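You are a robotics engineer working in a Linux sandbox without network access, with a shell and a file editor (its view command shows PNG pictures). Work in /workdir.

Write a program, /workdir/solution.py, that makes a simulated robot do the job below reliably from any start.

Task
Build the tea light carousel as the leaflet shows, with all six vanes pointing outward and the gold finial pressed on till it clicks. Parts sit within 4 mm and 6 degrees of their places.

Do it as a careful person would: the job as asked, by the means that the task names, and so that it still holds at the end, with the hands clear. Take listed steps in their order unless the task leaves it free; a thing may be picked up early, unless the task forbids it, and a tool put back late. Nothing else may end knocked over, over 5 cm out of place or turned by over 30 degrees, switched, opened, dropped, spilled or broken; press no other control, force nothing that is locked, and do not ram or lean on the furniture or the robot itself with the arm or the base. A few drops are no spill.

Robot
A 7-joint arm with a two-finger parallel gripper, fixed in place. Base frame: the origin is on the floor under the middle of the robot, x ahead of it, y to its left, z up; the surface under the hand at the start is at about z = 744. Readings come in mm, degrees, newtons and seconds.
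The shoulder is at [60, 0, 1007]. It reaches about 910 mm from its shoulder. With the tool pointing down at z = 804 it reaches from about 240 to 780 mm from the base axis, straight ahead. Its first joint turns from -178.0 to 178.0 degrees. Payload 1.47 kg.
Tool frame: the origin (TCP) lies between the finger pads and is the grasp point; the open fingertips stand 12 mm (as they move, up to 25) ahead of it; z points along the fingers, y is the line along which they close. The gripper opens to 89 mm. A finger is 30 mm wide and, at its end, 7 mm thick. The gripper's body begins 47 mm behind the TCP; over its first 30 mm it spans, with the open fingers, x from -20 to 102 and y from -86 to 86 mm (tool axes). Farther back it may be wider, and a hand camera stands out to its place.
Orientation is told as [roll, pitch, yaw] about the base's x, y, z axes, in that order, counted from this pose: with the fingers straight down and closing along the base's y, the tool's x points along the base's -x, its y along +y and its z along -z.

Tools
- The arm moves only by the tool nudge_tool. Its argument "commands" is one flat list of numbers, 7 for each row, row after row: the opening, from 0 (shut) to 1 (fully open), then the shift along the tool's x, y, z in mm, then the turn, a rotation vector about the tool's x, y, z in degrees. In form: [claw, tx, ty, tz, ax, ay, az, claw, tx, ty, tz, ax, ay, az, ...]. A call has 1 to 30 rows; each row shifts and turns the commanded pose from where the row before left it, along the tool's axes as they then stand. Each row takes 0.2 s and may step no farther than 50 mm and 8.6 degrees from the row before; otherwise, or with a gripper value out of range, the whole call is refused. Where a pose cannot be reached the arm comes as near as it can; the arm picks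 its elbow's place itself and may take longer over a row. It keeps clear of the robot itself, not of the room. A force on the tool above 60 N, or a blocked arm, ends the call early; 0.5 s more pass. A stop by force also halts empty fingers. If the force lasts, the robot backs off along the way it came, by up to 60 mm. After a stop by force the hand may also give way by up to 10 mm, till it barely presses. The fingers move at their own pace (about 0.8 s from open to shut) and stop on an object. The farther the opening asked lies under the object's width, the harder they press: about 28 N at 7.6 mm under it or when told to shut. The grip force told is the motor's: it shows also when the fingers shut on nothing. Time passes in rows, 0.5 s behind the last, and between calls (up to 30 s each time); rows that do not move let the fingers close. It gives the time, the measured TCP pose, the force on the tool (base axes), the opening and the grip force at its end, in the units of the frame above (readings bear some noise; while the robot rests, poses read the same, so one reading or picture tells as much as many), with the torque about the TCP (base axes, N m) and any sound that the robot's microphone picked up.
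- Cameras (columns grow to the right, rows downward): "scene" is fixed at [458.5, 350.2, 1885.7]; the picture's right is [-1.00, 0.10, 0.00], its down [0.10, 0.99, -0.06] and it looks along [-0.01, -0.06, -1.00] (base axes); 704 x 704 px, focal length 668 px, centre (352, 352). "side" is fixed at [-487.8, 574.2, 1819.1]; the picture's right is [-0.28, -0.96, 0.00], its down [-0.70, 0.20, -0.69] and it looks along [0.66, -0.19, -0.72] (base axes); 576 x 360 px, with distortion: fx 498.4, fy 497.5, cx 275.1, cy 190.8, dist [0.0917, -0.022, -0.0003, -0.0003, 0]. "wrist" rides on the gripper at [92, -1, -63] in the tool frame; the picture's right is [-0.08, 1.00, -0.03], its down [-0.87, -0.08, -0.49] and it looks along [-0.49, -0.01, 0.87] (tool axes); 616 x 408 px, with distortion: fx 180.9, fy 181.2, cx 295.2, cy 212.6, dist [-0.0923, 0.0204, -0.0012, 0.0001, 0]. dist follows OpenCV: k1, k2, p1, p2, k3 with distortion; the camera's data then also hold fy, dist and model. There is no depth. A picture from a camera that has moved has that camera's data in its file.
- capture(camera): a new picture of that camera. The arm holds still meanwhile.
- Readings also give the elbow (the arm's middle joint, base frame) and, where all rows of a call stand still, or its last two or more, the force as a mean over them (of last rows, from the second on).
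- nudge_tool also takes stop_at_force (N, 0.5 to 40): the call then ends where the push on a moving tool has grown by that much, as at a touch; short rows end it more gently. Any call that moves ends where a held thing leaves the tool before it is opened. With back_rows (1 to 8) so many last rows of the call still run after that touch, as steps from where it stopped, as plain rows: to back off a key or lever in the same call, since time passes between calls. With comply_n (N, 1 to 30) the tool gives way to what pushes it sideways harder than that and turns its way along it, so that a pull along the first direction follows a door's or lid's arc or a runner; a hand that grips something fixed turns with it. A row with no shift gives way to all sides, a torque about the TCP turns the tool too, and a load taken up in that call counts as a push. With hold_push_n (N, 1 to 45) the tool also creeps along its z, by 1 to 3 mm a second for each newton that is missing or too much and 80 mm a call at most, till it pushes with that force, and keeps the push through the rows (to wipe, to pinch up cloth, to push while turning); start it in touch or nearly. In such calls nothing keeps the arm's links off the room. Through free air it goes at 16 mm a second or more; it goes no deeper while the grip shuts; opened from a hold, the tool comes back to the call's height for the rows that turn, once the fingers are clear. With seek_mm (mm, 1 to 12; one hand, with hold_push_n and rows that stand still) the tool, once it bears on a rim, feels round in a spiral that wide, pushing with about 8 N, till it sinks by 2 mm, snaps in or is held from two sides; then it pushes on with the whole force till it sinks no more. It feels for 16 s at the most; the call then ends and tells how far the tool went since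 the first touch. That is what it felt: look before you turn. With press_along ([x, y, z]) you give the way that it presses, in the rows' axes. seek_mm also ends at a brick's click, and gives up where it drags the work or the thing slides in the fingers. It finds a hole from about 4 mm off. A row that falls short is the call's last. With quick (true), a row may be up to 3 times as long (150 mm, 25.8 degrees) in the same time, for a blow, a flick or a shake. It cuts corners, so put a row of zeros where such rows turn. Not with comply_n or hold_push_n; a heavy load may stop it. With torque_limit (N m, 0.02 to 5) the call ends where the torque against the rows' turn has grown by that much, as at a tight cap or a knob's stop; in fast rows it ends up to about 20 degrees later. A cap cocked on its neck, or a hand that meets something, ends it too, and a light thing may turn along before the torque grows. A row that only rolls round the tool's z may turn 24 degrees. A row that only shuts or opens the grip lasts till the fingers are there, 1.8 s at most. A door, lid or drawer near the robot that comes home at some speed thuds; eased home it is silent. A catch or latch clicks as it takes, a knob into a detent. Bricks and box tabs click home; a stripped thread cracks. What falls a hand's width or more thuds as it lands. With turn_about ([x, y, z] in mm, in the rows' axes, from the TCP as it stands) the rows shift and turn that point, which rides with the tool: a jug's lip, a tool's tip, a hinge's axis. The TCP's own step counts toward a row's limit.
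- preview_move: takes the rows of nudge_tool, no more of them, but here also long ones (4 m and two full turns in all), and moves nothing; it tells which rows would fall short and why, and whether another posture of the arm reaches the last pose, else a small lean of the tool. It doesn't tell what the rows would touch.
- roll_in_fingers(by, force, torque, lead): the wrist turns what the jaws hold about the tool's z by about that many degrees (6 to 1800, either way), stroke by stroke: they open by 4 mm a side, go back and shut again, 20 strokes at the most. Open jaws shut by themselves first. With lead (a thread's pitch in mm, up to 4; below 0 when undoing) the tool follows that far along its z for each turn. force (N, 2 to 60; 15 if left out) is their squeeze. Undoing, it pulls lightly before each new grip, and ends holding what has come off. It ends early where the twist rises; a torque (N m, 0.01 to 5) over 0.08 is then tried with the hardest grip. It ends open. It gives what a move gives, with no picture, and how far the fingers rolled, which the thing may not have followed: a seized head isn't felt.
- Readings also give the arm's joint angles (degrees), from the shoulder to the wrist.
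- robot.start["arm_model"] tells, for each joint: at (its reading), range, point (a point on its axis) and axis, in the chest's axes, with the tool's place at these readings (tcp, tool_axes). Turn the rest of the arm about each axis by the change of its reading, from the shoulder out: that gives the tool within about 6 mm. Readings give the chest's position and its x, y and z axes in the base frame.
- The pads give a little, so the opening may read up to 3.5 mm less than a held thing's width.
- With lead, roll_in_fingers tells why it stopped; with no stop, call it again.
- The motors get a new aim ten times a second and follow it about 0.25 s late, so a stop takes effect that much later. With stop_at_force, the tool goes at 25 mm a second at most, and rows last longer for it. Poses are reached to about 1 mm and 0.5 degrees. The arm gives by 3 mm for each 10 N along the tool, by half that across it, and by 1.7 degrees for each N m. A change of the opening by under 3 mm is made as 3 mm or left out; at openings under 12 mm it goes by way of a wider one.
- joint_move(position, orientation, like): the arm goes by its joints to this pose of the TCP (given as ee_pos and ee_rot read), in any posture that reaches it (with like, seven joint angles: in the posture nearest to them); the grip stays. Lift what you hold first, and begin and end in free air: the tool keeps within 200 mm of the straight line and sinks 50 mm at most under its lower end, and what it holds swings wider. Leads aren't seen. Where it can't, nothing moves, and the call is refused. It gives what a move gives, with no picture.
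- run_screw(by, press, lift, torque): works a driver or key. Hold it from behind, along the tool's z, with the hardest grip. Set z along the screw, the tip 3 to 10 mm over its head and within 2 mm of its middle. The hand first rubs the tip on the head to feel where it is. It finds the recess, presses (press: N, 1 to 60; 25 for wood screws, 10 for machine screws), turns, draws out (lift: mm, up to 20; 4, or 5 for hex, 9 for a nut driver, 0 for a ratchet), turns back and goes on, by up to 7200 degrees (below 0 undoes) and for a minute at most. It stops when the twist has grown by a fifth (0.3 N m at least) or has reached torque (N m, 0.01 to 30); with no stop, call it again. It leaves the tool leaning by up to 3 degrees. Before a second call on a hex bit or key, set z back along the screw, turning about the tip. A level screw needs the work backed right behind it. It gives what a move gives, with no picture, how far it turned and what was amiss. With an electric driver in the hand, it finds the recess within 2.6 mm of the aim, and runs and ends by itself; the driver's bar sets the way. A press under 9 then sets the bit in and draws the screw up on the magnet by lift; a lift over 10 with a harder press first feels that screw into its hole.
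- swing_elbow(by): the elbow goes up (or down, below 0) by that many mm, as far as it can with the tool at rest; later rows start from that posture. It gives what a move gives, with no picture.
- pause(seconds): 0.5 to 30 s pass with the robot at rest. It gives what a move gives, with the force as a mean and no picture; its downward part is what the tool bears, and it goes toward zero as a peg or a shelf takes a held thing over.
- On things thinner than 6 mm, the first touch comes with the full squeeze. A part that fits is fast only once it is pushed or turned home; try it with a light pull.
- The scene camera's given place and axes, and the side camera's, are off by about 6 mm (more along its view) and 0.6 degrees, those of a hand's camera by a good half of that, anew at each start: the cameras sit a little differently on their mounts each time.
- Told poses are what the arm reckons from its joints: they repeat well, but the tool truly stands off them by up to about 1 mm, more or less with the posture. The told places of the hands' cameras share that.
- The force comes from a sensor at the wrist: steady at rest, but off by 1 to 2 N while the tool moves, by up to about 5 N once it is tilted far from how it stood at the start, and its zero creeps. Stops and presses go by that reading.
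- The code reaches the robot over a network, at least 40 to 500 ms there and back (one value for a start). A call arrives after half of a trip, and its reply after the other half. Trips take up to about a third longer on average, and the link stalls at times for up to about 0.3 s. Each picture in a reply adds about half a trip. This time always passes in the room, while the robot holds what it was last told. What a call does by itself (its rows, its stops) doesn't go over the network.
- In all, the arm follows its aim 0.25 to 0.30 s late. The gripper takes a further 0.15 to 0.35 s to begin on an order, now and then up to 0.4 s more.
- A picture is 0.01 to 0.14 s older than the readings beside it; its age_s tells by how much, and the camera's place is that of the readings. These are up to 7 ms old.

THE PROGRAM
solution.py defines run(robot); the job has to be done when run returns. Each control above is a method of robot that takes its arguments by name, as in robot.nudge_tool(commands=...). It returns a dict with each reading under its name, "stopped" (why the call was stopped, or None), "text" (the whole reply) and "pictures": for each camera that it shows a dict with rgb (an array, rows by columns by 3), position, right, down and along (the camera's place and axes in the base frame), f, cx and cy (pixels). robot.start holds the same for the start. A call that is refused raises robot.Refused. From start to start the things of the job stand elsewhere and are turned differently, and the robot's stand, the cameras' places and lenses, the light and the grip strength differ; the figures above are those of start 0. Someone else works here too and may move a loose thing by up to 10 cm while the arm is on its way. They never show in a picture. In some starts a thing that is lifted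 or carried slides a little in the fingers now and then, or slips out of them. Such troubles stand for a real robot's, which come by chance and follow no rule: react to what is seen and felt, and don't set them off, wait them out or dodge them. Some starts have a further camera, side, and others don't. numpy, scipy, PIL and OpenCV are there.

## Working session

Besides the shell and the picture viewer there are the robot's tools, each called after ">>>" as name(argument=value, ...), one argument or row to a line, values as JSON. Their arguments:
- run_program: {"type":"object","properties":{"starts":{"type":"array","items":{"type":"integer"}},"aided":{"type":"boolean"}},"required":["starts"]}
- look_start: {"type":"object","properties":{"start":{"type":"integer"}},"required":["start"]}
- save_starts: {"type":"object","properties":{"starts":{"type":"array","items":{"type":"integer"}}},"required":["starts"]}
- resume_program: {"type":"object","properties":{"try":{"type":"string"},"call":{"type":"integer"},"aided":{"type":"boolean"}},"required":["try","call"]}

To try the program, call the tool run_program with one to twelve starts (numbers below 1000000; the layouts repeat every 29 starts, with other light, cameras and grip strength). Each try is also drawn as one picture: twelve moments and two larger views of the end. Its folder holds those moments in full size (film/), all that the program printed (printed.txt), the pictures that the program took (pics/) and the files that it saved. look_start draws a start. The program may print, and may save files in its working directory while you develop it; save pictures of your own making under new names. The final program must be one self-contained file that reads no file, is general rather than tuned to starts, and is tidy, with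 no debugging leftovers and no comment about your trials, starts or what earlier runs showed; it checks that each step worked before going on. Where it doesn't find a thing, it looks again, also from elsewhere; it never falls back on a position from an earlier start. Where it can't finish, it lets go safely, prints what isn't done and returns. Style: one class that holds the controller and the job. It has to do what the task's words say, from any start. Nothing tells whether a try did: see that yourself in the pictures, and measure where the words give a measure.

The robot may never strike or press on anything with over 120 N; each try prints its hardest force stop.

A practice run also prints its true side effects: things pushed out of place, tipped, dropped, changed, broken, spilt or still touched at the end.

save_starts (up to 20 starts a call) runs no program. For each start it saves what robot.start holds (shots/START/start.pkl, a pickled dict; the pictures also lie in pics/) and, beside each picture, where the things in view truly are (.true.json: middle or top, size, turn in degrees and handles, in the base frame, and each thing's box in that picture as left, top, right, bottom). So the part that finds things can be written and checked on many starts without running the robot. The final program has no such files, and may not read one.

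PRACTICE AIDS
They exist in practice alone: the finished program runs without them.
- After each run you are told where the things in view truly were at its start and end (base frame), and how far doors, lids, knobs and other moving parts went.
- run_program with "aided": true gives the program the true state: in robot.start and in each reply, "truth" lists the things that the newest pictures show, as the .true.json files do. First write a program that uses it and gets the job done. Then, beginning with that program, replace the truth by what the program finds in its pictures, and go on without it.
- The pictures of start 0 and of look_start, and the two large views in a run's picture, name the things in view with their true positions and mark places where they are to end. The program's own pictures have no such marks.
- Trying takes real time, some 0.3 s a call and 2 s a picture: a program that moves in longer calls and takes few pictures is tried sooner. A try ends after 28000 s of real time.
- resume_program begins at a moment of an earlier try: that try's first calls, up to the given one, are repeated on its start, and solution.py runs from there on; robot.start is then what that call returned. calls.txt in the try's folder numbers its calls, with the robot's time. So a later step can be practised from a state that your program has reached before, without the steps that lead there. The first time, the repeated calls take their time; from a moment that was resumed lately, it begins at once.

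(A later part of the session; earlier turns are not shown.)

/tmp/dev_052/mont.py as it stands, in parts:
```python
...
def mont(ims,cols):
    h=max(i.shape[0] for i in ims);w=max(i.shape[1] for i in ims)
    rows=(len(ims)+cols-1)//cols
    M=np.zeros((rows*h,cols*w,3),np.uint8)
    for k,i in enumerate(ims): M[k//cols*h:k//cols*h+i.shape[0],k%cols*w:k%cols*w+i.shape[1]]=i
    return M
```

View /workdir/v/a.png

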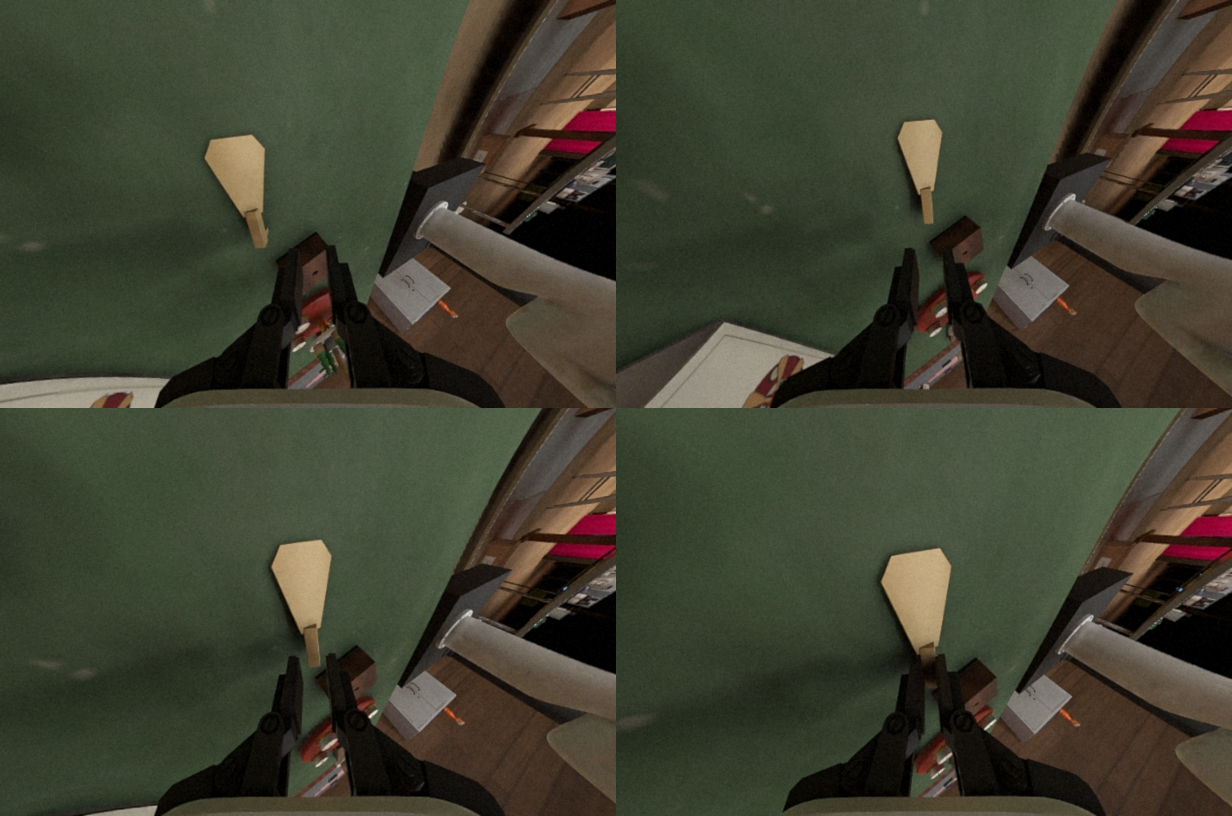

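>>> run_program(
  starts=[177,178,179,180,181,182,183,184,185,186,187,188],
)

```text
start 177: the program ran to its end; ended at 1492 s after 678 calls; force stops 0; side effects: none; picture: runs/054_start177/film.png
truly, at the start (base frame, mm): carousel base middle [273.0, 329.0, 755.0], turned -142.0 degrees; tea light middle [452.0, 183.0, 739.0], turned -180.0 degrees; tea light middle [517.0, 405.0, 739.0], turned -65.0 degrees; tea light middle [627.0, 448.0, 739.0], turned -89.0 degrees; tea light middle [759.0, 125.0, 739.0], turned 117.0 degrees; carousel spindle middle [494.0, 267.0, 837.0], turned 114.0 degrees; turntable middle [101.0, 470.0, 745.0], turned 169.0 degrees; fir tree middle [478.0, 496.0, 759.0], turned 76.0 degrees; fir tree middle [384.0, 161.0, 759.0], turned 8.0 degrees; fir tree middle [621.0, 246.0, 759.0], turned -80.0 degrees; fir tree middle [588.0, 324.0, 759.0], turned 24.0 degrees; vane hub middle [1.0, 499.0, 739.0], turned 59.0 degrees; wooden vane middle [124.0, 791.0, 738.0], turned 75.0 degrees; wooden vane middle [-84.0, 734.0, 738.0], turned 81.0 degrees; wooden vane middle [174.0, 677.0, 738.0], turned -108.0 degrees; wooden vane middle [-105.0, 587.0, 738.0], turned -112.0 degrees
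truly, at the end (base frame, mm): carousel base middle [273.0, 329.0, 755.0], turned -142.0 degrees; tea light middle [283.0, 411.0, 758.0], turned -114.0 degrees; tea light middle [355.0, 319.0, 758.0], turned -86.0 degrees; tea light middle [263.0, 247.0, 758.0], turned -166.0 degrees; tea light middle [191.0, 339.0, 758.0], turned 55.0 degrees; carousel spindle middle [274.0, 329.0, 850.0], turned -179.0 degrees; turntable middle [274.0, 329.0, 803.0], turned -169.0 degrees; fir tree middle [241.0, 322.0, 824.0], turned -35.0 degrees; fir tree middle [268.0, 362.0, 823.0], turned 115.0 degrees; fir tree middle [307.0, 336.0, 823.0], turned -159.0 degrees; fir tree middle [281.0, 296.0, 823.0], turned -25.0 degrees; vane hub middle [275.0, 329.0, 929.0], turned -63.0 degrees; wooden vane middle [209.0, 332.0, 937.0], turned 177.0 degrees; wooden vane middle [239.0, 274.0, 937.0], turned -123.0 degrees; wooden vane middle [311.0, 384.0, 936.0], turned 57.0 degrees; wooden vane middle [305.0, 270.0, 936.0], turned -63.0 degrees

start 178: the program ran to its end; ended at 1111 s after 648 calls; force stops 0; side effects: none; picture: runs/054_start178/film.png
truly, at the start (base frame, mm): carousel base middle [595.0, 297.0, 755.0], turned -50.0 degrees; tea light middle [708.0, 19.0, 738.0], turned 155.0 degrees; tea light middle [301.0, 267.0, 738.0], turned 11.0 degrees; tea light middle [781.0, -103.0, 738.0], turned 23.0 degrees; tea light middle [371.0, 223.0, 738.0], turned 124.0 degrees; carousel spindle middle [642.0, 141.0, 837.0], turned -31.0 degrees; turntable middle [270.0, 366.0, 744.0], turned -26.0 degrees; fir tree middle [778.0, 188.0, 759.0], turned 85.0 degrees; fir tree middle [494.0, -21.0, 759.0], turned -60.0 degrees; fir tree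 middle [584.0, -18.0, 759.0], turned -98.0 degrees; fir tree middle [416.0, 75.0, 759.0], turned -173.0 degrees; vane hub middle [434.0, 263.0, 738.0], turned 150.0 degrees; wooden vane middle [415.0, 631.0, 737.0], turned 76.0 degrees; wooden vane middle [115.0, 577.0, 737.0], turned -69.0 degrees; wooden vane middle [278.0, 746.0, 737.0], turned 72.0 degrees; wooden vane middle [236.0, 503.0, 737.0], turned 34.0 degrees
truly, at the end (base frame, mm): carousel base middle [595.0, 297.0, 755.0], turned -50.0 degrees; tea light middle [588.0, 214.0, 758.0], turned -153.0 degrees; tea light middle [679.0, 290.0, 758.0], turned 24.0 degrees; tea light middle [511.0, 304.0, 758.0], turned -103.0 degrees; tea light middle [602.0, 381.0, 758.0], turned 137.0 degrees; carousel spindle middle [594.0, 297.0, 851.0], turned 44.0 degrees; turntable middle [595.0, 297.0, 803.0], turned -108.0 degrees; fir tree middle [605.0, 329.0, 824.0], turned -69.0 degrees; fir tree middle [562.0, 307.0, 824.0], turned 129.0 degrees; fir tree middle [584.0, 264.0, 824.0], turned 49.0 degrees; fir tree middle [627.0, 286.0, 824.0], turned 168.0 degrees; vane hub middle [594.0, 296.0, 931.0], turned 146.0 degrees; wooden vane middle [654.0, 326.0, 939.0], turned 26.0 degrees; wooden vane middle [599.0, 363.0, 939.0], turned 86.0 degrees; wooden vane middle [535.0, 267.0, 938.0], turned -154.0 degrees; wooden vane middle [650.0, 259.0, 938.0], turned -34.0 degrees

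start 179: the program ran to its end; ended at 1253 s after 659 calls; force stops 0; side effects: none; picture: runs/054_start179/film.png
truly, at the start (base frame, mm): carousel base middle [479.0, 1.0, 762.0], turned -70.0 degrees; tea light middle [541.0, -387.0, 745.0], turned 139.0 degrees; tea light middle [395.0, -184.0, 745.0], turned -102.0 degrees; tea light middle [409.0, -313.0, 745.0], turned -158.0 degrees; tea light middle [311.0, 407.0, 745.0], turned -44.0 degrees; carousel spindle middle [611.0, -230.0, 844.0], turned 111.0 degrees; turntable middle [353.0, 203.0, 751.0], turned -81.0 degrees; fir tree middle [439.0, -194.0, 766.0], turned -98.0 degrees; fir tree middle [300.0, -166.0, 766.0], turned -160.0 degrees; fir tree middle [349.0, -375.0, 766.0], turned 113.0 degrees; fir tree middle [636.0, -46.0, 766.0], turned 126.0 degrees; vane hub middle [631.0, -452.0, 745.0], turned 167.0 degrees; wooden vane middle [471.0, 534.0, 744.0], turned 152.0 degrees; wooden vane middle [500.0, 373.0, 764.0], turned 8.0 degrees; wooden vane middle [508.0, 321.0, 764.0], turned 8.0 degrees; wooden vane middle [258.0, 269.0, 744.0], turned -96.0 degrees
truly, at the end (base frame, mm): carousel base middle [479.0, 1.0, 762.0], turned -70.0 degrees; tea light middle [403.0, 35.0, 765.0], turned 162.0 degrees; tea light middle [555.0, -34.0, 765.0], turned -122.0 degrees; tea light middle [513.0, 76.0, 765.0], turned 177.0 degrees; tea light middle [444.0, -75.0, 765.0], turned -76.0 degrees; carousel spindle middle [479.0, 1.0, 858.0], turned -179.0 degrees; turntable middle [479.0, 0.0, 810.0], turned -129.0 degrees; fir tree middle [458.0, -26.0, 831.0], turned 103.0 degrees; fir tree middle [501.0, 27.0, 831.0], turned -59.0 degrees; fir tree middle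 [453.0, 22.0, 831.0], turned 12.0 degrees; fir tree middle [506.0, -21.0, 831.0], turned 7.0 degrees; vane hub middle [479.0, 0.0, 937.0], turned 79.0 degrees; wooden vane middle [530.0, -43.0, 945.0], turned -41.0 degrees; wooden vane middle [492.0, 66.0, 945.0], turned 79.0 degrees; wooden vane middle [467.0, -65.0, 945.0], turned -101.0 degrees; wooden vane middle [417.0, -22.0, 945.0], turned -160.0 degrees

start 180: the program ran to its end; ended at 1111 s after 655 calls; force stops 0; side effects: none; picture: runs/054_start180/film.png
truly, at the start (base frame, mm): carousel base middle [495.0, 78.0, 764.0], turned -79.0 degrees; tea light middle [444.0, -261.0, 748.0], turned -9.0 degrees; tea light middle [381.0, -187.0, 748.0], turned -73.0 degrees; tea light middle [352.0, -97.0, 748.0], turned 45.0 degrees; tea light middle [632.0, -342.0, 748.0], turned -64.0 degrees; carousel spindle middle [572.0, -147.0, 842.0], turned -48.0 degrees; turntable middle [324.0, 248.0, 753.0], turned 151.0 degrees; fir tree middle [676.0, -185.0, 767.0], turned -83.0 degrees; fir tree middle [680.0, -12.0, 767.0], turned 68.0 degrees; fir tree middle [628.0, 92.0, 767.0], turned 133.0 degrees; fir tree middle [462.0, -391.0, 767.0], turned -117.0 degrees; vane hub middle [305.0, -312.0, 748.0], turned 54.0 degrees; wooden vane middle [683.0, 392.0, 747.0], turned -59.0 degrees; wooden vane middle [499.0, 610.0, 747.0], turned 130.0 degrees; wooden vane middle [557.0, 390.0, 766.0], turned 0.0 degrees; wooden vane middle [571.0, 297.0, 747.0], turned 105.0 degrees
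truly, at the end (base frame, mm): carousel base middle [495.0, 78.0, 764.0], turned -79.0 degrees; tea light middle [451.0, 13.0, 766.0], turned -41.0 degrees; tea light middle [539.0, 144.0, 766.0], turned -120.0 degrees; tea light middle [561.0, 34.0, 766.0], turned 150.0 degrees; tea light middle [429.0, 123.0, 766.0], turned 29.0 degrees; carousel spindle middle [495.0, 78.0, 855.0], turned -78.0 degrees; turntable middle [495.0, 78.0, 809.0], turned 143.0 degrees; fir tree middle [469.0, 98.0, 829.0], turned 174.0 degrees; fir tree middle [476.0, 52.0, 829.0], turned 16.0 degrees; fir tree middle [514.0, 104.0, 829.0], turned 112.0 degrees; fir tree middle [521.0, 59.0, 829.0], turned 158.0 degrees; vane hub middle [495.0, 78.0, 930.0], turned -112.0 degrees; wooden vane middle [519.0, 137.0, 937.0], turned 68.0 degrees; wooden vane middle [557.0, 87.0, 937.0], turned 8.0 degrees; wooden vane middle [456.0, 129.0, 937.0], turned 128.0 degrees; wooden vane middle [471.0, 20.0, 937.0], turned -112.0 degrees

start 181: the program ran to its end; ended at 1283 s after 661 calls; force stops 0; side effects: none; picture: runs/054_start181/film.png
truly, at the start (base frame, mm): carousel base middle [542.0, 69.0, 771.0], turned 92.0 degrees; tea light middle [406.0, -201.0, 754.0], turned -150.0 degrees; tea light middle [542.0, -242.0, 754.0], turned 73.0 degrees; tea light middle [319.0, 14.0, 754.0], turned -148.0 degrees; tea light middle [718.0, -220.0, 754.0], turned -162.0 degrees; carousel spindle middle [542.0, -160.0, 852.0], turned -158.0 degrees; turntable middle [321.0, 236.0, 760.0], turned 4.0 degrees; fir tree middle [602.0, -262.0, 775.0], turned -21.0 degrees; fir tree middle [345.0, -85.0, 775.0], turned -28.0 degrees; fir tree middle [711.0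, -314.0, 775.0], turned 170.0 degrees; fir tree middle [456.0, -380.0, 775.0], turned 176.0 degrees; vane hub middle [686.0, -128.0, 754.0], turned 80.0 degrees; wooden vane middle [279.0, 499.0, 753.0], turned -105.0 degrees; wooden vane middle [588.0, 556.0, 753.0], turned -5.0 degrees; wooden vane middle [598.0, 278.0, 753.0], turned -93.0 degrees; wooden vane middle [628.0, 409.0, 753.0], turned 14.0 degrees
truly, at the end (base frame, mm): carousel base middle [542.0, 69.0, 771.0], turned 92.0 degrees; tea light middle [602.0, 12.0, 774.0], turned -163.0 degrees; tea light middle [482.0, 126.0, 774.0], turned 140.0 degrees; tea light middle [599.0, 129.0, 774.0], turned -72.0 degrees; tea light middle [485.0, 9.0, 774.0], turned 109.0 degrees; carousel spindle middle [542.0, 70.0, 866.0], turned -138.0 degrees; turntable middle [542.0, 70.0, 819.0], turned -40.0 degrees; fir tree middle [517.0, 91.0, 839.0], turned -151.0 degrees; fir tree middle [564.0, 96.0, 839.0], turned -54.0 degrees; fir tree middle [521.0, 44.0, 839.0], turned -65.0 degrees; fir tree middle [568.0, 48.0, 839.0], turned 106.0 degrees; vane hub middle [543.0, 70.0, 944.0], turned 178.0 degrees; wooden vane middle [574.0, 13.0, 953.0], turned -62.0 degrees; wooden vane middle [577.0, 127.0, 952.0], turned 58.0 degrees; wooden vane middle [512.0, 129.0, 952.0], turned 119.0 degrees; wooden vane middle [477.0, 73.0, 953.0], turned 179.0 degrees

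start 182: the program ran to its end; ended at 1301 s after 736 calls; force stops 0; side effects: none; picture: runs/054_start182/film.png
truly, at the start (base frame, mm): carousel base middle [424.0, 284.0, 756.0], turned -33.0 degrees; tea light middle [671.0, 124.0, 739.0], turned -40.0 degrees; tea light middle [638.0, -99.0, 739.0], turned -155.0 degrees; tea light middle [439.0, 23.0, 739.0], turned 180.0 degrees; tea light middle [519.0, 125.0, 739.0], turned -12.0 degrees; carousel spindle middle [587.0, 186.0, 838.0], turned -78.0 degrees; turntable middle [206.0, 383.0, 745.0], turned -137.0 degrees; fir tree middle [684.0, 4.0, 760.0], turned -141.0 degrees; fir tree middle [657.0, 242.0, 760.0], turned 151.0 degrees; fir tree middle [501.0, 70.0, 760.0], turned -110.0 degrees; fir tree middle [645.0, 318.0, 760.0], turned -124.0 degrees; vane hub middle [155.0, 566.0, 739.0], turned 112.0 degrees; wooden vane middle [216.0, 768.0, 738.0], turned -17.0 degrees; wooden vane middle [359.0, 612.0, 738.0], turned -141.0 degrees; wooden vane middle [77.0, 487.0, 738.0], turned -98.0 degrees; wooden vane middle [53.0, 697.0, 738.0], turned -52.0 degrees
truly, at the end (base frame, mm): carousel base middle [424.0, 284.0, 756.0], turned -33.0 degrees; tea light middle [342.0, 268.0, 759.0], turned 7.0 degrees; tea light middle [441.0, 202.0, 759.0], turned 139.0 degrees; tea light middle [507.0, 302.0, 759.0], turned -153.0 degrees; tea light middle [407.0, 366.0, 759.0], turned -15.0 degrees; carousel spindle middle [425.0, 285.0, 852.0], turned -94.0 degrees; turntable middle [425.0, 285.0, 804.0], turned 87.0 degrees; fir tree middle [427.0, 319.0, 825.0], turned 17.0 degrees; fir tree middle [423.0, 251.0, 825.0], turned -50.0 degrees; fir tree middle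 [460.0, 283.0, 825.0], turned -69.0 degrees; fir tree middle [391.0, 287.0, 825.0], turned 128.0 degrees; vane hub middle [425.0, 285.0, 932.0], turned 11.0 degrees; wooden vane middle [491.0, 298.0, 940.0], turned 11.0 degrees; wooden vane middle [447.0, 348.0, 940.0], turned 71.0 degrees; wooden vane middle [403.0, 222.0, 940.0], turned -109.0 degrees; wooden vane middle [382.0, 336.0, 940.0], turned 131.0 degrees
vane (6 to go): the vane left the fingers.
vane (3 to go): a vane is not where it was seen.

start 183: the program ran to its end; ended at 1180 s after 679 calls; force stops 0; side effects: none; picture: runs/054_start183/film.png
truly, at the start (base frame, mm): carousel base middle [532.0, -116.0, 754.0], turned 75.0 degrees; tea light middle [350.0, -168.0, 739.0], turned 33.0 degrees; tea light middle [327.0, -385.0, 739.0], turned -79.0 degrees; tea light middle [586.0, -527.0, 739.0], turned -110.0 degrees; tea light middle [600.0, -256.0, 739.0], turned -118.0 degrees; carousel spindle middle [470.0, -274.0, 833.0], turned -49.0 degrees; turntable middle [354.0, -70.0, 744.0], turned -17.0 degrees; fir tree middle [543.0, -371.0, 758.0], turned -162.0 degrees; fir tree middle [332.0, -297.0, 758.0], turned -116.0 degrees; fir tree middle [564.0, -418.0, 758.0], turned 113.0 degrees; fir tree middle [757.0, -440.0, 758.0], turned -64.0 degrees; vane hub middle [299.0, 158.0, 739.0], turned 101.0 degrees; wooden vane middle [524.0, 383.0, 738.0], turned -114.0 degrees; wooden vane middle [370.0, 387.0, 738.0], turned 109.0 degrees; wooden vane middle [363.0, 213.0, 738.0], turned 167.0 degrees; wooden vane middle [602.0, 166.0, 738.0], turned 40.0 degrees
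truly, at the end (base frame, mm): carousel base middle [532.0, -116.0, 754.0], turned 75.0 degrees; tea light middle [573.0, -185.0, 757.0], turned 74.0 degrees; tea light middle [493.0, -47.0, 757.0], turned -23.0 degrees; tea light middle [463.0, -155.0, 757.0], turned 155.0 degrees; tea light middle [601.0, -76.0, 757.0], turned -44.0 degrees; carousel spindle middle [532.0, -116.0, 846.0], turned 6.0 degrees; turntable middle [532.0, -116.0, 800.0], turned 115.0 degrees; fir tree middle [546.0, -145.0, 820.0], turned 102.0 degrees; fir tree middle [563.0, -102.0, 820.0], turned -56.0 degrees; fir tree middle [519.0, -86.0, 820.0], turned 11.0 degrees; fir tree middle [503.0, -129.0, 820.0], turned -45.0 degrees; vane hub middle [533.0, -116.0, 921.0], turned -28.0 degrees; wooden vane middle [531.0, -53.0, 929.0], turned 92.0 degrees; wooden vane middle [587.0, -83.0, 929.0], turned 32.0 degrees; wooden vane middle [534.0, -179.0, 929.0], turned -88.0 degrees; wooden vane middle [479.0, -149.0, 929.0], turned -148.0 degrees
vane (5 to go): the vane left the fingers.

start 184: the program ran to its end; ended at 1291 s after 716 calls; force stops 0; side effects: none; picture: runs/054_start184/film.png
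truly, at the start (base frame, mm): carousel base middle [447.0, 351.0, 763.0], turned 141.0 degrees; tea light middle [484.0, 153.0, 747.0], turned -49.0 degrees; tea light middle [572.0, 151.0, 747.0], turned -118.0 degrees; tea light middle [385.0, 185.0, 747.0], turned -5.0 degrees; tea light middle [520.0, 195.0, 747.0], turned -85.0 degrees; carousel spindle middle [615.0, 228.0, 841.0], turned 4.0 degrees; turntable middle [120.0, 383.0, 753.0], turned 42.0 degrees; fir tree middle [446.0, 26.0, 767.0], turned 164.0 degrees; fir tree middle [657.0, 31.0, 767.0], turned 1.0 degrees; fir tree middle [633.0, 132.0, 767.0], turned -174.0 degrees; fir tree middle [531.0, 56.0, 767.0], turned 6.0 degrees; vane hub middle [265.0, 251.0, 747.0], turned 162.0 degrees; wooden vane middle [155.0, 751.0, 746.0], turned -168.0 degrees; wooden vane middle [92.0, 609.0, 746.0], turned -40.0 degrees; wooden vane middle [268.0, 631.0, 764.0], turned 51.0 degrees; wooden vane middle [-49.0, 491.0, 746.0], turned 109.0 degrees
truly, at the end (base frame, mm): carousel base middle [447.0, 351.0, 763.0], turned 141.0 degrees; tea light middle [455.0, 273.0, 766.0], turned -74.0 degrees; tea light middle [368.0, 343.0, 766.0], turned -46.0 degrees; tea light middle [438.0, 430.0, 766.0], turned -46.0 degrees; tea light middle [526.0, 360.0, 766.0], turned -79.0 degrees; carousel spindle middle [447.0, 352.0, 854.0], turned -78.0 degrees; turntable middle [447.0, 352.0, 808.0], turned -13.0 degrees; fir tree middle [454.0, 383.0, 828.0], turned -109.0 degrees; fir tree middle [440.0, 320.0, 828.0], turned 135.0 degrees; fir tree middle [415.0, 359.0, 828.0], turned 38.0 degrees; fir tree middle [478.0, 344.0, 828.0], turned -174.0 degrees; vane hub middle [446.0, 352.0, 929.0], turned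 -94.0 degrees; wooden vane middle [503.0, 379.0, 937.0], turned 26.0 degrees; wooden vane middle [441.0, 289.0, 937.0], turned -94.0 degrees; wooden vane middle [394.0, 387.0, 936.0], turned 146.0 degrees; wooden vane middle [389.0, 325.0, 936.0], turned -154.0 degrees
tree (3 to go): the tree left the fingers.
vane (2 to go): the vane left the fingers.

start 185: the program ran to its end; ended at 1301 s after 730 calls; force stops 0; side effects: none; picture: runs/054_start185/film.png
truly, at the start (base frame, mm): carousel base middle [469.0, -152.0, 758.0], turned 5.0 degrees; tea light middle [314.0, -263.0, 742.0], turned 178.0 degrees; tea light middle [415.0, -377.0, 742.0], turned -108.0 degrees; tea light middle [522.0, -462.0, 742.0], turned 15.0 degrees; tea light middle [392.0, -302.0, 742.0], turned -74.0 degrees; carousel spindle middle [563.0, -336.0, 839.0], turned 158.0 degrees; turntable middle [350.0, 40.0, 747.0], turned 56.0 degrees; fir tree middle [619.0, -496.0, 762.0], turned 14.0 degrees; fir tree middle [309.0, -413.0, 762.0], turned -131.0 degrees; fir tree middle [349.0, -366.0, 762.0], turned 81.0 degrees; fir tree middle [640.0, -444.0, 762.0], turned -109.0 degrees; vane hub middle [324.0, 218.0, 742.0], turned 149.0 degrees; wooden vane middle [642.0, 264.0, 741.0], turned -20.0 degrees; wooden vane middle [347.0, 361.0, 741.0], turned 69.0 degrees; wooden vane middle [731.0, 175.0, 741.0], turned -23.0 degrees; wooden vane middle [540.0, 143.0, 760.0], turned -15.0 degrees
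truly, at the end (base frame, mm): carousel base middle [469.0, -152.0, 758.0], turned 5.0 degrees; tea light middle [522.0, -89.0, 761.0], turned -113.0 degrees; tea light middle [416.0, -216.0, 761.0], turned -146.0 degrees; tea light middle [406.0, -99.0, 761.0], turned 46.0 degrees; tea light middle [533.0, -206.0, 761.0], turned -8.0 degrees; carousel spindle middle [470.0, -152.0, 853.0], turned 92.0 degrees; turntable middle [470.0, -152.0, 806.0], turned -161.0 degrees; fir tree middle [438.0, -163.0, 826.0], turned 35.0 degrees; fir tree middle [481.0, -184.0, 826.0], turned 143.0 degrees; fir tree middle [502.0, -141.0, 826.0], turned 131.0 degrees; fir tree middle [459.0, -120.0, 826.0], turned -87.0 degrees; vane hub middle [470.0, -152.0, 931.0], turned -41.0 degrees; wooden vane middle [483.0, -87.0, 939.0], turned 79.0 degrees; wooden vane middle [408.0, -173.0, 940.0], turned -161.0 degrees; wooden vane middle [457.0, -216.0, 940.0], turned -101.0 degrees; wooden vane middle [532.0, -130.0, 939.0], turned 19.0 degrees

start 186: the program ran to its end; ended at 1277 s after 717 calls; force stops 0; side effects: carousel light3 broken; picture: runs/054_start186/film.png
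truly, at the start (base frame, mm): carousel base middle [497.0, -88.0, 764.0], turned 69.0 degrees; tea light middle [509.0, -431.0, 748.0], turned -102.0 degrees; tea light middle [460.0, -411.0, 748.0], turned -38.0 degrees; tea light middle [281.0, -229.0, 748.0], turned 42.0 degrees; tea light middle [416.0, 157.0, 748.0], turned 145.0 degrees; carousel spindle middle [489.0, -324.0, 846.0], turned -138.0 degrees; turntable middle [337.0, 102.0, 754.0], turned -179.0 degrees; fir tree middle [281.0, -443.0, 768.0], turned -65.0 degrees; fir tree middle [305.0, -396.0, 768.0], turned 37.0 degrees; fir tree middle [330.0, -286.0, 768.0], turned -166.0 degrees; fir tree middle [491.0, -254.0, 768.0], turned 174.0 degrees; vane hub middle [379.0, -593.0, 748.0], turned 153.0 degrees; wooden vane middle [584.0, 342.0, 747.0], turned 168.0 degrees; wooden vane middle [694.0, 77.0, 747.0], turned -42.0 degrees; wooden vane middle [354.0, 271.0, 747.0], turned 27.0 degrees; wooden vane middle [409.0, 364.0, 747.0], turned 147.0 degrees
truly, at the end (base frame, mm): carousel base middle [497.0, -88.0, 764.0], turned 69.0 degrees; tea light middle [422.0, -123.0, 767.0], turned -92.0 degrees; tea light middle [463.0, -13.0, 767.0], turned 2.0 degrees; tea light middle [573.0, -55.0, 767.0], turned 124.0 degrees; tea light middle [531.0, -164.0, 767.0], turned 142.0 degrees; carousel spindle middle [497.0, -88.0, 860.0], turned -109.0 degrees; turntable middle [497.0, -88.0, 812.0], turned -141.0 degrees; fir tree middle [475.0, -62.0, 833.0], turned -164.0 degrees; fir tree middle [471.0, -110.0, 833.0], turned -151.0 degrees; fir tree middle [523.0, -67.0, 833.0], turned -66.0 degrees; fir tree middle [518.0, -115.0, 833.0], turned 95.0 degrees; vane hub middle [497.0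, -88.0, 938.0], turned 77.0 degrees; wooden vane middle [483.0, -152.0, 946.0], turned -103.0 degrees; wooden vane middle [434.0, -107.0, 946.0], turned -163.0 degrees; wooden vane middle [511.0, -23.0, 946.0], turned 77.0 degrees; wooden vane middle [449.0, -43.0, 946.0], turned 137.0 degrees
tree (1 to go): the tree left the fingers.

start 187: the program ran to its end; ended at 1200 s after 697 calls; force stops 0; side effects: none; picture: runs/054_start187/film.png
truly, at the start (base frame, mm): carousel base middle [531.0, 353.0, 771.0], turned 45.0 degrees; tea light middle [764.0, -89.0, 755.0], turned 42.0 degrees; tea light middle [253.0, 456.0, 755.0], turned 98.0 degrees; tea light middle [706.0, 36.0, 755.0], turned 146.0 degrees; tea light middle [439.0, 182.0, 755.0], turned 135.0 degrees; carousel spindle middle [704.0, 236.0, 853.0], turned -100.0 degrees; turntable middle [279.0, 296.0, 760.0], turned 25.0 degrees; fir tree middle [476.0, 141.0, 775.0], turned -19.0 degrees; fir tree middle [656.0, 120.0, 775.0], turned -34.0 degrees; fir tree middle [650.0, 171.0, 775.0], turned 54.0 degrees; fir tree middle [832.0, 286.0, 775.0], turned 23.0 degrees; vane hub middle [571.0, 73.0, 755.0], turned 140.0 degrees; wooden vane middle [177.0, 711.0, 754.0], turned 31.0 degrees; wooden vane middle [463.0, 527.0, 754.0], turned -87.0 degrees; wooden vane middle [337.0, 634.0, 754.0], turned 159.0 degrees; wooden vane middle [178.0, 391.0, 754.0], turned -50.0 degrees
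truly, at the end (base frame, mm): carousel base middle [531.0, 353.0, 771.0], turned 45.0 degrees; tea light middle [447.0, 353.0, 774.0], turned 84.0 degrees; tea light middle [530.0, 436.0, 774.0], turned 161.0 degrees; tea light middle [530.0, 270.0, 774.0], turned 85.0 degrees; tea light middle [614.0, 353.0, 774.0], turned -167.0 degrees; carousel spindle middle [531.0, 353.0, 867.0], turned -115.0 degrees; turntable middle [531.0, 353.0, 819.0], turned 75.0 degrees; fir tree middle [565.0, 344.0, 840.0], turned -168.0 degrees; fir tree middle [498.0, 361.0, 840.0], turned -158.0 degrees; fir tree middle [540.0, 385.0, 840.0], turned -127.0 degrees; fir tree middle [522.0, 320.0, 840.0], turned 127.0 degrees; vane hub middle [532.0, 353.0, 946.0], turned -74.0 degrees; wooden vane middle [513.0, 416.0, 954.0], turned 106.0 degrees; wooden vane middle [596.0, 336.0, 954.0], turned -14.0 degrees; wooden vane middle [578.0, 400.0, 954.0], turned 46.0 degrees; wooden vane middle [486.0, 305.0, 954.0], turned -134.0 degrees

start 188: the program ran to its end; ended at 1329 s after 674 calls; force stops 0; side effects: none; picture: runs/054_start188/film.png
truly, at the start (base frame, mm): carousel base middle [557.0, 184.0, 768.0], turned -54.0 degrees; tea light middle [251.0, 200.0, 751.0], turned 91.0 degrees; tea light middle [541.0, -197.0, 751.0], turned 144.0 degrees; tea light middle [702.0, -10.0, 751.0], turned 43.0 degrees; tea light middle [731.0, -59.0, 751.0], turned 0.0 degrees; carousel spindle middle [612.0, -47.0, 847.0], turned -31.0 degrees; turntable middle [348.0, 173.0, 757.0], turned -134.0 degrees; fir tree middle [609.0, -236.0, 771.0], turned -131.0 degrees; fir tree middle [669.0, -127.0, 771.0], turned 58.0 degrees; fir tree middle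 [653.0, 62.0, 771.0], turned 104.0 degrees; fir tree middle [819.0, -191.0, 771.0], turned 77.0 degrees; vane hub middle [513.0, -103.0, 751.0], turned 64.0 degrees; wooden vane middle [492.0, 461.0, 751.0], turned -50.0 degrees; wooden vane middle [418.0, 624.0, 751.0], turned -177.0 degrees; wooden vane middle [226.0, 338.0, 751.0], turned 124.0 degrees; wooden vane middle [417.0, 386.0, 769.0], turned 31.0 degrees
truly, at the end (base frame, mm): carousel base middle [557.0, 184.0, 768.0], turned -54.0 degrees; tea light middle [637.0, 171.0, 771.0], turned 149.0 degrees; tea light middle [570.0, 265.0, 771.0], turned 145.0 degrees; tea light middle [546.0, 104.0, 771.0], turned -56.0 degrees; tea light middle [477.0, 197.0, 771.0], turned 122.0 degrees; carousel spindle middle [557.0, 184.0, 861.0], turned -54.0 degrees; turntable middle [558.0, 183.0, 814.0], turned 67.0 degrees; fir tree middle [570.0, 214.0, 835.0], turned -94.0 degrees; fir tree middle [545.0, 153.0, 834.0], turned -117.0 degrees; fir tree middle [588.0, 170.0, 834.0], turned 141.0 degrees; fir tree middle [527.0, 196.0, 835.0], turned 39.0 degrees; vane hub middle [557.0, 183.0, 938.0], turned 38.0 degrees; wooden vane middle [617.0, 159.0, 945.0], turned -22.0 degrees; wooden vane middle [566.0, 119.0, 945.0], turned -82.0 degrees; wooden vane middle [506.0, 144.0, 946.0], turned -142.0 degrees; wooden vane middle [498.0, 208.0, 946.0], turned 158.0 degrees
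```

```bash
cd /workdir && d=runs/054_start186; ls $d/pics | grep scene.png | tr '\n' ' '; python3 - <<'E'
import glob,re
d='/workdir/runs/054_start186'
calls=[l.split() for l in open(d+'/calls.txt')]
print(''.join({'nudge_tool':'n','capture':'C','joint_move':'j','pause':'P'}[c[3]]+(f'[{c[0]}] ' if c[3]=='pause' else '') for c in calls))
# grip forces on tea lights in all debug runs
import numpy as np
F=[]
for f in glob.glob('/workdir/runs/0[345]*/printed.txt'):
    part=None;seq=[]
    for l in open(f):
        w=l.split()
        if len(w)>3 and w[2]=='=====': part=w[3];seq=[]
        if part=='tea' and len(w)>5 and w[2]=='fingers':
            seq.append((float(w[3]),float(w[4]),float(w[5])))
            if float(w[5])>1.2: F.append((float(w[5]),len(seq),f.split('/')[-2],seq[:]))
F.sort(reverse=True)
print(len(F),np.percentile([f[0] for f in F],[0,5,25,50,75,95,100]))
for f in F[:8]: print(f)
for f in F[-4:]: print(f)
E
```

```text
000_scene.png 002_scene.png 024_scene.png 025_scene.png 356_scene.png 775_scene.png jCjCjCjCjCjCjCjCjjCCjCnCnCnnnCnnnnCnCnnCP[41] nnnCnnCjCnnCnCnnnCnnnnCnCnnCP[70] nnnCnnCnjnCnnCnCnnnCnnnnCnCnnCP[101] nnnCnnCnjnCnnCnCnnnCnnnnCnCnnCP[132] nnnCnnCjCnnCnCnnCnnnnnCnCnnCP[161] nnnCnnCjCnnCnCnnCnnnnnnCnCnnCP[191] nnnnnCnnCjCnnCnCnnCnnnnnnCnCnnCP[223] nnnCnnCjnCnnCnCnnCnnnnnnCnCnnCP[254] nnnCnnCnjnCnnCnCnnCnnnnnnnCnCnnCP[287] nnnCnnCnjnCnnCnCnnCnnnnnnjCjCnnCnCnnCnnnnnnjCnnCnCnnCnnnnnnnCnCnnCP[354] nnnCnnCnjjnCnnCnnCnCnnCnnnnnnCnCnnCP[390] nnnCnnCjCnnCnCnnCnnnnnnnCnCnnCP[421] nnnCnnCnjnnnnnnjnCnnCjCnCnnCnnnnjnnnnjCnnCnCnnCnnnnnnCnCnnCP[481] nnnCnnCjnCnnCnCnnCnnnnnnnjjnCnnCnCnnCnnnnnnnCnCnnCP[532] nnnCnnCjjCnnCjjCnCnnCnnnnnnCnCnnCP[566] nnnCnnCnjjjnCnnCnCnnCnnnnnnCnCnnCP[600] nnnCnnCnjnCnnCjCnCnnCnnnnnnnjjCnnCnnCnCnnCnnnnnnnCnCnnCP[656] nnnCnnCjjnCnnCnCnnCnnnnnnCnCnnCP[688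] nnnCnnCjCjjCnnnnnnnnjjCjjCjjC
473 [ 5.1   7.06  8.    8.7  10.2  13.2  15.1 ]
(15.1, 2, '039_start126', [(36.35, 36.1, 0.0), (31.35, 35.3, 15.1)])
(15.0, 2, '044_start79', [(37.45, 38.1, 0.1), (32.45, 36.1, 15.0)])
(14.8, 2, '044_start110', [(38.61, 38.6, 0.0), (33.61, 37.1, 14.8)])
(14.7, 2, '044_start110', [(38.61, 38.2, 0.0), (33.61, 37.1, 14.7)])
(14.7, 2, '042_start49', [(37.56, 37.2, 0.1), (32.56, 36.5, 14.7)])
(14.5, 2, '042_start49', [(37.56, 38.0, 0.2), (32.56, 36.5, 14.5)])
(14.5, 2, '034_start48', [(37.37, 38.1, 0.0), (32.37, 36.1, 14.5)])
(14.4, 2, '039_start126', [(36.35, 36.1, 0.0), (31.35, 35.3, 14.4)])
(5.6, 2, '044_start83', [(38.62, 39.3, 0.1), (33.62, 36.7, 5.6)])
(5.6, 2, '035_start88', [(38.33, 38.7, 0.1), (33.33, 36.4, 5.6)])
(5.4, 2, '039_start127', [(38.36, 38.1, 0.1), (33.36, 36.3, 5.4)])
(5.1, 2, '038_start119', [(38.2, 38.0, 0.2), (33.2, 36.5, 5.1)])
```

```bash
cd /workdir && python3 - <<'E'
exec(open('/workdir/dev/tl.py').read())
d='/workdir/runs/054_start186'
fs=sorted(glob.glob(d+'/pics/*.png'),key=lambda f:int(f.split('/')[-1].split('_')[0]))
fs=[f for f in fs if 356<=int(f.split('/')[-1].split('_')[0])<=372]
ims=[]
for f in fs[:5]:
    j=json.load(open(f[:-4]+'.json'));print(f.split('/')[-1],np.round(j['position']),np.round(j['along'],2))
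    ims.append(cv2.resize(cv2.imread(f),(616,408)))
cv2.imwrite('/workdir/v/a.png',mont([ims[0],ims[2],ims[3],ims[4]],2))
E
```

```text
356_scene.png [ 217. -229. 1894.] [ 0.16  0.13 -0.98]
358_wrist.png [ 261. -527.  893.] [-0.19  0.54 -0.82]
361_wrist.png [ 317. -505.  894.] [-0.19  0.54 -0.82]
363_wrist.png [ 321. -505.  848.] [-0.2   0.55 -0.81]
366_wrist.png [ 321. -504.  828.] [-0.2   0.54 -0.82]
```

View /workdir/v/a.png

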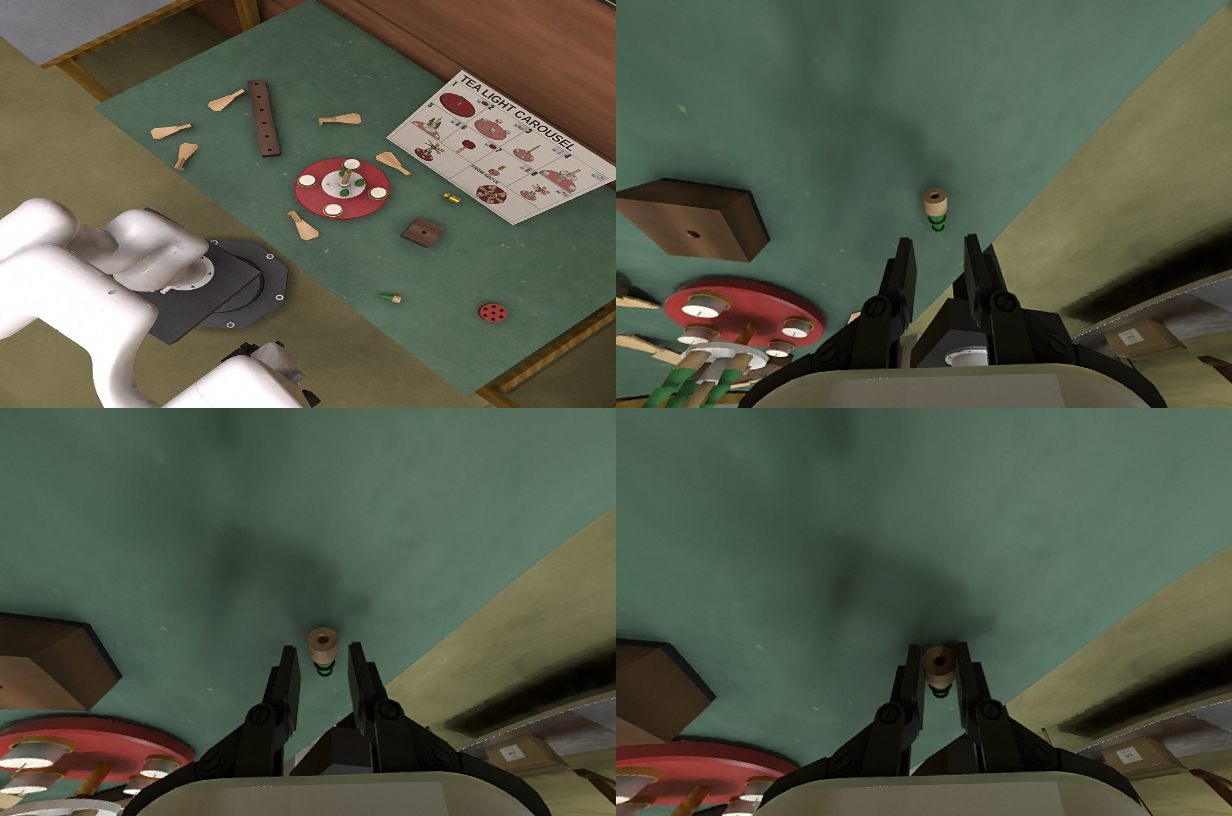

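```bash
cd /workdir && cmp solution.py /tmp/final_v3.py && cat > solution.py <<'E'
def run(robot):
    r = robot.start
    print(r["stopped"], r["ee_pos"], r["ee_rot"], r["gripper_width"], r["grip_force"], r["ft_force"])
E
```

```text
(no output)
```

>>> resume_program(
  try="054_start186",
  call=58,
)

```text
start 186: the program ran to its end; ended at 107 s after 0 calls; force stops 0; side effects: carousel light3 broken; carousel light3 is still touched; picture: runs/055_start186/film.png
truly, at the start (base frame, mm): carousel base middle [497.0, -88.0, 764.0], turned 69.0 degrees; tea light middle [509.0, -431.0, 748.0], turned -102.0 degrees; tea light middle [460.0, -411.0, 748.0], turned -38.0 degrees; tea light middle [281.0, -229.0, 748.0], turned 42.0 degrees; tea light middle [416.0, 157.0, 748.0], turned 145.0 degrees; carousel spindle middle [489.0, -324.0, 846.0], turned -138.0 degrees; turntable middle [337.0, 102.0, 754.0], turned -179.0 degrees; fir tree middle [281.0, -443.0, 768.0], turned -65.0 degrees; fir tree middle [305.0, -396.0, 768.0], turned 37.0 degrees; fir tree middle [330.0, -286.0, 768.0], turned -166.0 degrees; fir tree middle [491.0, -254.0, 768.0], turned 174.0 degrees; vane hub middle [379.0, -593.0, 748.0], turned 153.0 degrees; wooden vane middle [584.0, 342.0, 747.0], turned 168.0 degrees; wooden vane middle [694.0, 77.0, 747.0], turned -42.0 degrees; wooden vane middle [354.0, 271.0, 747.0], turned 27.0 degrees; wooden vane middle [409.0, 364.0, 747.0], turned 147.0 degrees
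truly, at the end (base frame, mm): carousel base middle [497.0, -88.0, 764.0], turned 69.0 degrees; tea light middle [509.0, -431.0, 748.0], turned -102.0 degrees; tea light middle [460.0, -411.0, 748.0], turned -38.0 degrees; tea light middle [573.0, -55.0, 767.0], turned 124.0 degrees; tea light middle [416.0, 157.0, 748.0], turned 145.0 degrees; carousel spindle middle [489.0, -324.0, 846.0], turned -138.0 degrees; turntable middle [337.0, 102.0, 754.0], turned -179.0 degrees; fir tree middle [281.0, -443.0, 768.0], turned -65.0 degrees; fir tree middle [305.0, -396.0, 768.0], turned 37.0 degrees; fir tree middle [330.0, -286.0, 768.0], turned -166.0 degrees; fir tree middle [491.0, -254.0, 768.0], turned 174.0 degrees; vane hub middle [379.0, -593.0, 748.0], turned 153.0 degrees; wooden vane middle [584.0, 342.0, 747.0], turned 168.0 degrees; wooden vane middle [694.0, 77.0, 747.0], turned -42.0 degrees; wooden vane middle [354.0, 271.0, 747.0], turned 27.0 degrees; wooden vane middle [409.0, 364.0, 747.0], turned 147.0 degrees
None [416.2, 156.9, 771.4] [0.0, 0.0, -167.7] 34.4 3.4 [-0.1, -0.4, -0.2]
```

```bash
cd /workdir && ls runs/054_start186 runs/055_start186; grep -n "tea light" dev/shapes.py; python3 - <<'E'
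import glob,re
import numpy as np
R=[]
for f in sorted(glob.glob('/workdir/runs/0[2345]*/printed.txt')):
    part=None;seq=[];scale=None
    for l in open(f):
        w=l.split()
        if len(w)>3 and w[2]=='calibrated': scale=float(w[3])
        if len(w)>3 and w[2]=='=====': part=w[3];seq=[]
        if part=='tea' and len(w)>5 and w[2]=='fingers':
            seq.append((float(w[3]),float(w[4]),float(w[5])))
            if float(w[5])>1.2: R.append((f.split('/')[-2],scale,len(seq),*seq[0],*seq[-1]))
from collections import Counter
print(Counter((r[0][:3],r[2],round(r[3]-r[6],1)) for r in R))
A=np.array([r[1:] for r in R if r[2]==2 and abs(r[3]-r[6]-5)<0.1],float)
print('n',len(A))
for name,v in (('first: read-asked',A[:,3]-A[:,2]),('first force',A[:,4]),('second: read-asked',A[:,6]-A[:,5]),('force',A[:,7]),('force/(read-asked)',A[:,7]/(A[:,6]-A[:,5]))):
    print(name,np.percentile(v,[0,1,10,50,90,99,100]).round(2))
E
```

```text
runs/054_start186:
calls.txt
film
film.png
pics
printed.txt
solution.py

runs/055_start186:
calls.txt
film
film.png
printed.txt
solution.py
24:        """The convex patches, as points, that show the thing's colour. A tea light is bright only where it faces up."""
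25:        if self.name != "tea light":
87:        Kind("tea light", scale, [lathe([(18.95, 0), (18.95, 15.4)], "white")], "white", 4,
136:    radius, low, along, play = {"tea light": (18.95, 5.6, 13, 12), "spindle": (7, 114, 100, 14),
152:        short = max(1.2 * (name == "tea light"), 1.8 + sink - tip[2])
Counter({('035', 2, 5.0): 51, ('037', 2, 5.0): 50, ('024', 1, 0.0): 49, ('034', 2, 5.0): 49, ('039', 2, 5.0): 49, ('043', 2, 5.0): 49, ('045', 2, 5.0): 49, ('038', 2, 5.0): 48, ('042', 2, 5.0): 48, ('044', 2, 5.0): 48, ('027', 2, 3.4): 46, ('025', 1, 0.0): 40, ('026', 1, 0.0): 38, ('022', 1, 0.0): 37, ('052', 2, 5.0): 32, ('021', 1, 0.0): 27, ('020', 1, 0.0): 16})
n 473
first: read-asked [-0.74 -0.67 -0.43 -0.16  0.37  0.66  0.79]
first force [0.  0.  0.  0.1 0.1 0.2 0.3]
second: read-asked [2.31 2.63 3.08 3.49 3.86 4.06 4.29]
force [ 5.1   5.92  7.4   8.7  11.8  14.56 15.1 ]
force/(read-asked) [1.55 1.75 2.14 2.51 3.48 4.02 4.24]
```

>>> resume_program(
  try="054_start186",
  call=57,
)

```text
start 186: the program ran to its end; ended at 105 s after 0 calls; force stops 0; side effects: the hand isn't clear of carousel light3; picture: runs/056_start186/film.png
truly, at the start (base frame, mm): carousel base middle [497.0, -88.0, 764.0], turned 69.0 degrees; tea light middle [509.0, -431.0, 748.0], turned -102.0 degrees; tea light middle [460.0, -411.0, 748.0], turned -38.0 degrees; tea light middle [281.0, -229.0, 748.0], turned 42.0 degrees; tea light middle [416.0, 157.0, 748.0], turned 145.0 degrees; carousel spindle middle [489.0, -324.0, 846.0], turned -138.0 degrees; turntable middle [337.0, 102.0, 754.0], turned -179.0 degrees; fir tree middle [281.0, -443.0, 768.0], turned -65.0 degrees; fir tree middle [305.0, -396.0, 768.0], turned 37.0 degrees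; fir tree middle [330.0, -286.0, 768.0], turned -166.0 degrees; fir tree middle [491.0, -254.0, 768.0], turned 174.0 degrees; vane hub middle [379.0, -593.0, 748.0], turned 153.0 degrees; wooden vane middle [584.0, 342.0, 747.0], turned 168.0 degrees; wooden vane middle [694.0, 77.0, 747.0], turned -42.0 degrees; wooden vane middle [354.0, 271.0, 747.0], turned 27.0 degrees; wooden vane middle [409.0, 364.0, 747.0], turned 147.0 degrees
truly, at the end (base frame, mm): carousel base middle [497.0, -88.0, 764.0], turned 69.0 degrees; tea light middle [509.0, -431.0, 748.0], turned -102.0 degrees; tea light middle [460.0, -411.0, 748.0], turned -38.0 degrees; tea light middle [573.0, -55.0, 767.0], turned 124.0 degrees; tea light middle [416.0, 157.0, 748.0], turned 145.0 degrees; carousel spindle middle [489.0, -324.0, 846.0], turned -138.0 degrees; turntable middle [337.0, 102.0, 754.0], turned -179.0 degrees; fir tree middle [281.0, -443.0, 768.0], turned -65.0 degrees; fir tree middle [305.0, -396.0, 768.0], turned 37.0 degrees; fir tree middle [330.0, -286.0, 768.0], turned -166.0 degrees; fir tree middle [491.0, -254.0, 768.0], turned 174.0 degrees; vane hub middle [379.0, -593.0, 748.0], turned 153.0 degrees; wooden vane middle [584.0, 342.0, 747.0], turned 168.0 degrees; wooden vane middle [694.0, 77.0, 747.0], turned -42.0 degrees; wooden vane middle [354.0, 271.0, 747.0], turned 27.0 degrees; wooden vane middle [409.0, 364.0, 747.0], turned 147.0 degrees
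None [416.2, 156.9, 771.2] [0.0, 0.0, -167.7] 38.4 0.0 [-0.1, -0.3, -0.2]
```

```bash
cd /workdir && python3 - <<'E'
import glob,re
import numpy as np
from collections import defaultdict
R=defaultdict(list)
for f in sorted(glob.glob('/workdir/runs/0*/printed.txt')):
    part=None;scale=None
    for l in open(f):
        w=l.split()
        if len(w)>3 and w[2]=='calibrated':
            try: scale=float(w[3])
            except: pass
        if len(w)>3 and w[2]=='=====': part=w[3]
        if part=='tea' and len(w)>5 and w[2]=='fingers' and scale:
            try:
                if float(w[5])>1.2: R[f.split('/')[-2]].append((float(w[3])-37.9*scale,float(w[4])-37.9*scale,float(w[5])))
            except: pass
by=defaultdict(list)
for k,v in R.items(): by[k[:3]]+=v
for k,v in by.items():
    v=np.array(v);print(k,len(v),'asked',np.median(v[:,0]).round(1),'read',np.percentile(v[:,1],[0,50,100]).round(1),'F',np.percentile(v[:,2],[0,50,100]).round(1))
print('outliers')
for k,v in R.items():
    v=np.array(v)
    if np.ptp(v[:,1])>1.0: print(k,v[:,1:].round(1).tolist())
E
diff <(grep -n -A22 "def grip" runs/026_start*/solution.py | head -0) /dev/null; for r in 026 027 034; do f=$(ls runs/${r}_*/solution.py | head -1); grep -n "GENTLY\|tea light\" else" $f | cut -c1-160; done
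```

```text
006 1 asked -3.0 read [-0.3 -0.3 -0.3] F [6.6 6.6 6.6]
007 1 asked -3.0 read [-0.3 -0.3 -0.3] F [6.6 6.6 6.6]
008 4 asked -3.0 read [-0.7 -0.5 -0.3] F [4.3 5.  6.2]
011 9 asked -4.5 read [-0.8 -0.6 -0. ] F [ 8.2 10.4 13. ]
012 12 asked -4.5 read [-0.6 -0.3 -0.2] F [10.3 11.  15.4]
015 16 asked -4.5 read [-0.6 -0.2 -0. ] F [ 9.4 12.1 13.5]
019 4 asked -4.5 read [-0.7 -0.5 -0.5] F [14.7 15.  15.2]
020 16 asked -4.5 read [-1.1 -0.3 -0.1] F [ 9.  10.8 13.5]
021 27 asked -4.5 read [-3.2 -0.7 -0. ] F [ 2.5 10.4 17.2]
022 37 asked -2.4 read [-1.2 -0.4  0.3] F [ 2.8  4.4 10.5]
024 49 asked -2.4 read [-1.  -0.5  0.2] F [1.9 4.7 7.7]
025 40 asked -2.4 read [-1.3 -0.4  0.1] F [2.  4.  6.5]
026 38 asked -2.4 read [-0.9 -0.4  0.2] F [1.7 4.  6.5]
027 46 asked -2.4 read [-1.7 -0.5 -0.1] F [1.3 4.7 9.2]
034 49 asked -4.0 read [-1.7 -0.6  0.1] F [ 6.9  9.3 14.5]
035 51 asked -4.0 read [-1.4 -0.6  0.1] F [ 5.6  9.3 13.4]
037 50 asked -4.0 read [-1.2 -0.5  0.3] F [ 5.7  8.5 10.7]
038 48 asked -4.0 read [-0.9 -0.5 -0. ] F [ 5.1  9.4 13.4]
039 49 asked -4.0 read [-1.2 -0.4  0. ] F [ 5.4  9.7 15.1]
042 48 asked -4.0 read [-1.2 -0.5 -0.1] F [ 7.   8.4 14.7]
043 49 asked -4.0 read [-1.5 -0.6  0.1] F [ 6.3  8.2 11. ]
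044 48 asked -4.0 read [-1.2 -0.5 -0.1] F [ 5.6  8.6 15. ]
045 49 asked -4.0 read [-1.1 -0.5  0.1] F [ 6.4  8.5 13.3]
052 32 asked -4.0 read [-1.  -0.6 -0.1] F [ 7.3  8.6 14.2]
outliers
021_start9 [[-2.1, 7.4], [-3.2, 2.5], [-1.7, 5.7], [-1.3, 7.3], [-1.7, 6.4], [-1.7, 6.8], [-2.1, 7.6]]
026_start33 [[-0.5, 3.8], [-0.9, 4.2], [-0.9, 3.8], [-0.9, 2.6], [0.2, 1.7], [-0.9, 2.8]]
027_start63 [[-0.6, 4.2], [-1.7, 1.3], [-0.6, 2.8], [-0.9, 4.3], [-0.6, 3.9]]
034_start63 [[-0.9, 8.4], [-1.7, 6.9], [-0.6, 7.3], [-0.9, 7.7]]
1562:        self.set_fingers(grasp.width - SQUEEZE if thing.name == "tea light" else 0)
57:RELEASE, GENTLY = 5.0, np.array([1.0, -2.4, -5.5])
1575:        for opening in grasp.width + GENTLY if thing.name == "tea light" else [0]:
58:RELEASE, GENTLY = 5.0, np.array([1.0, -4.0, -7.0])
1606:        for opening in grasp.width + GENTLY if thing.name == "tea light" else [0]:
```

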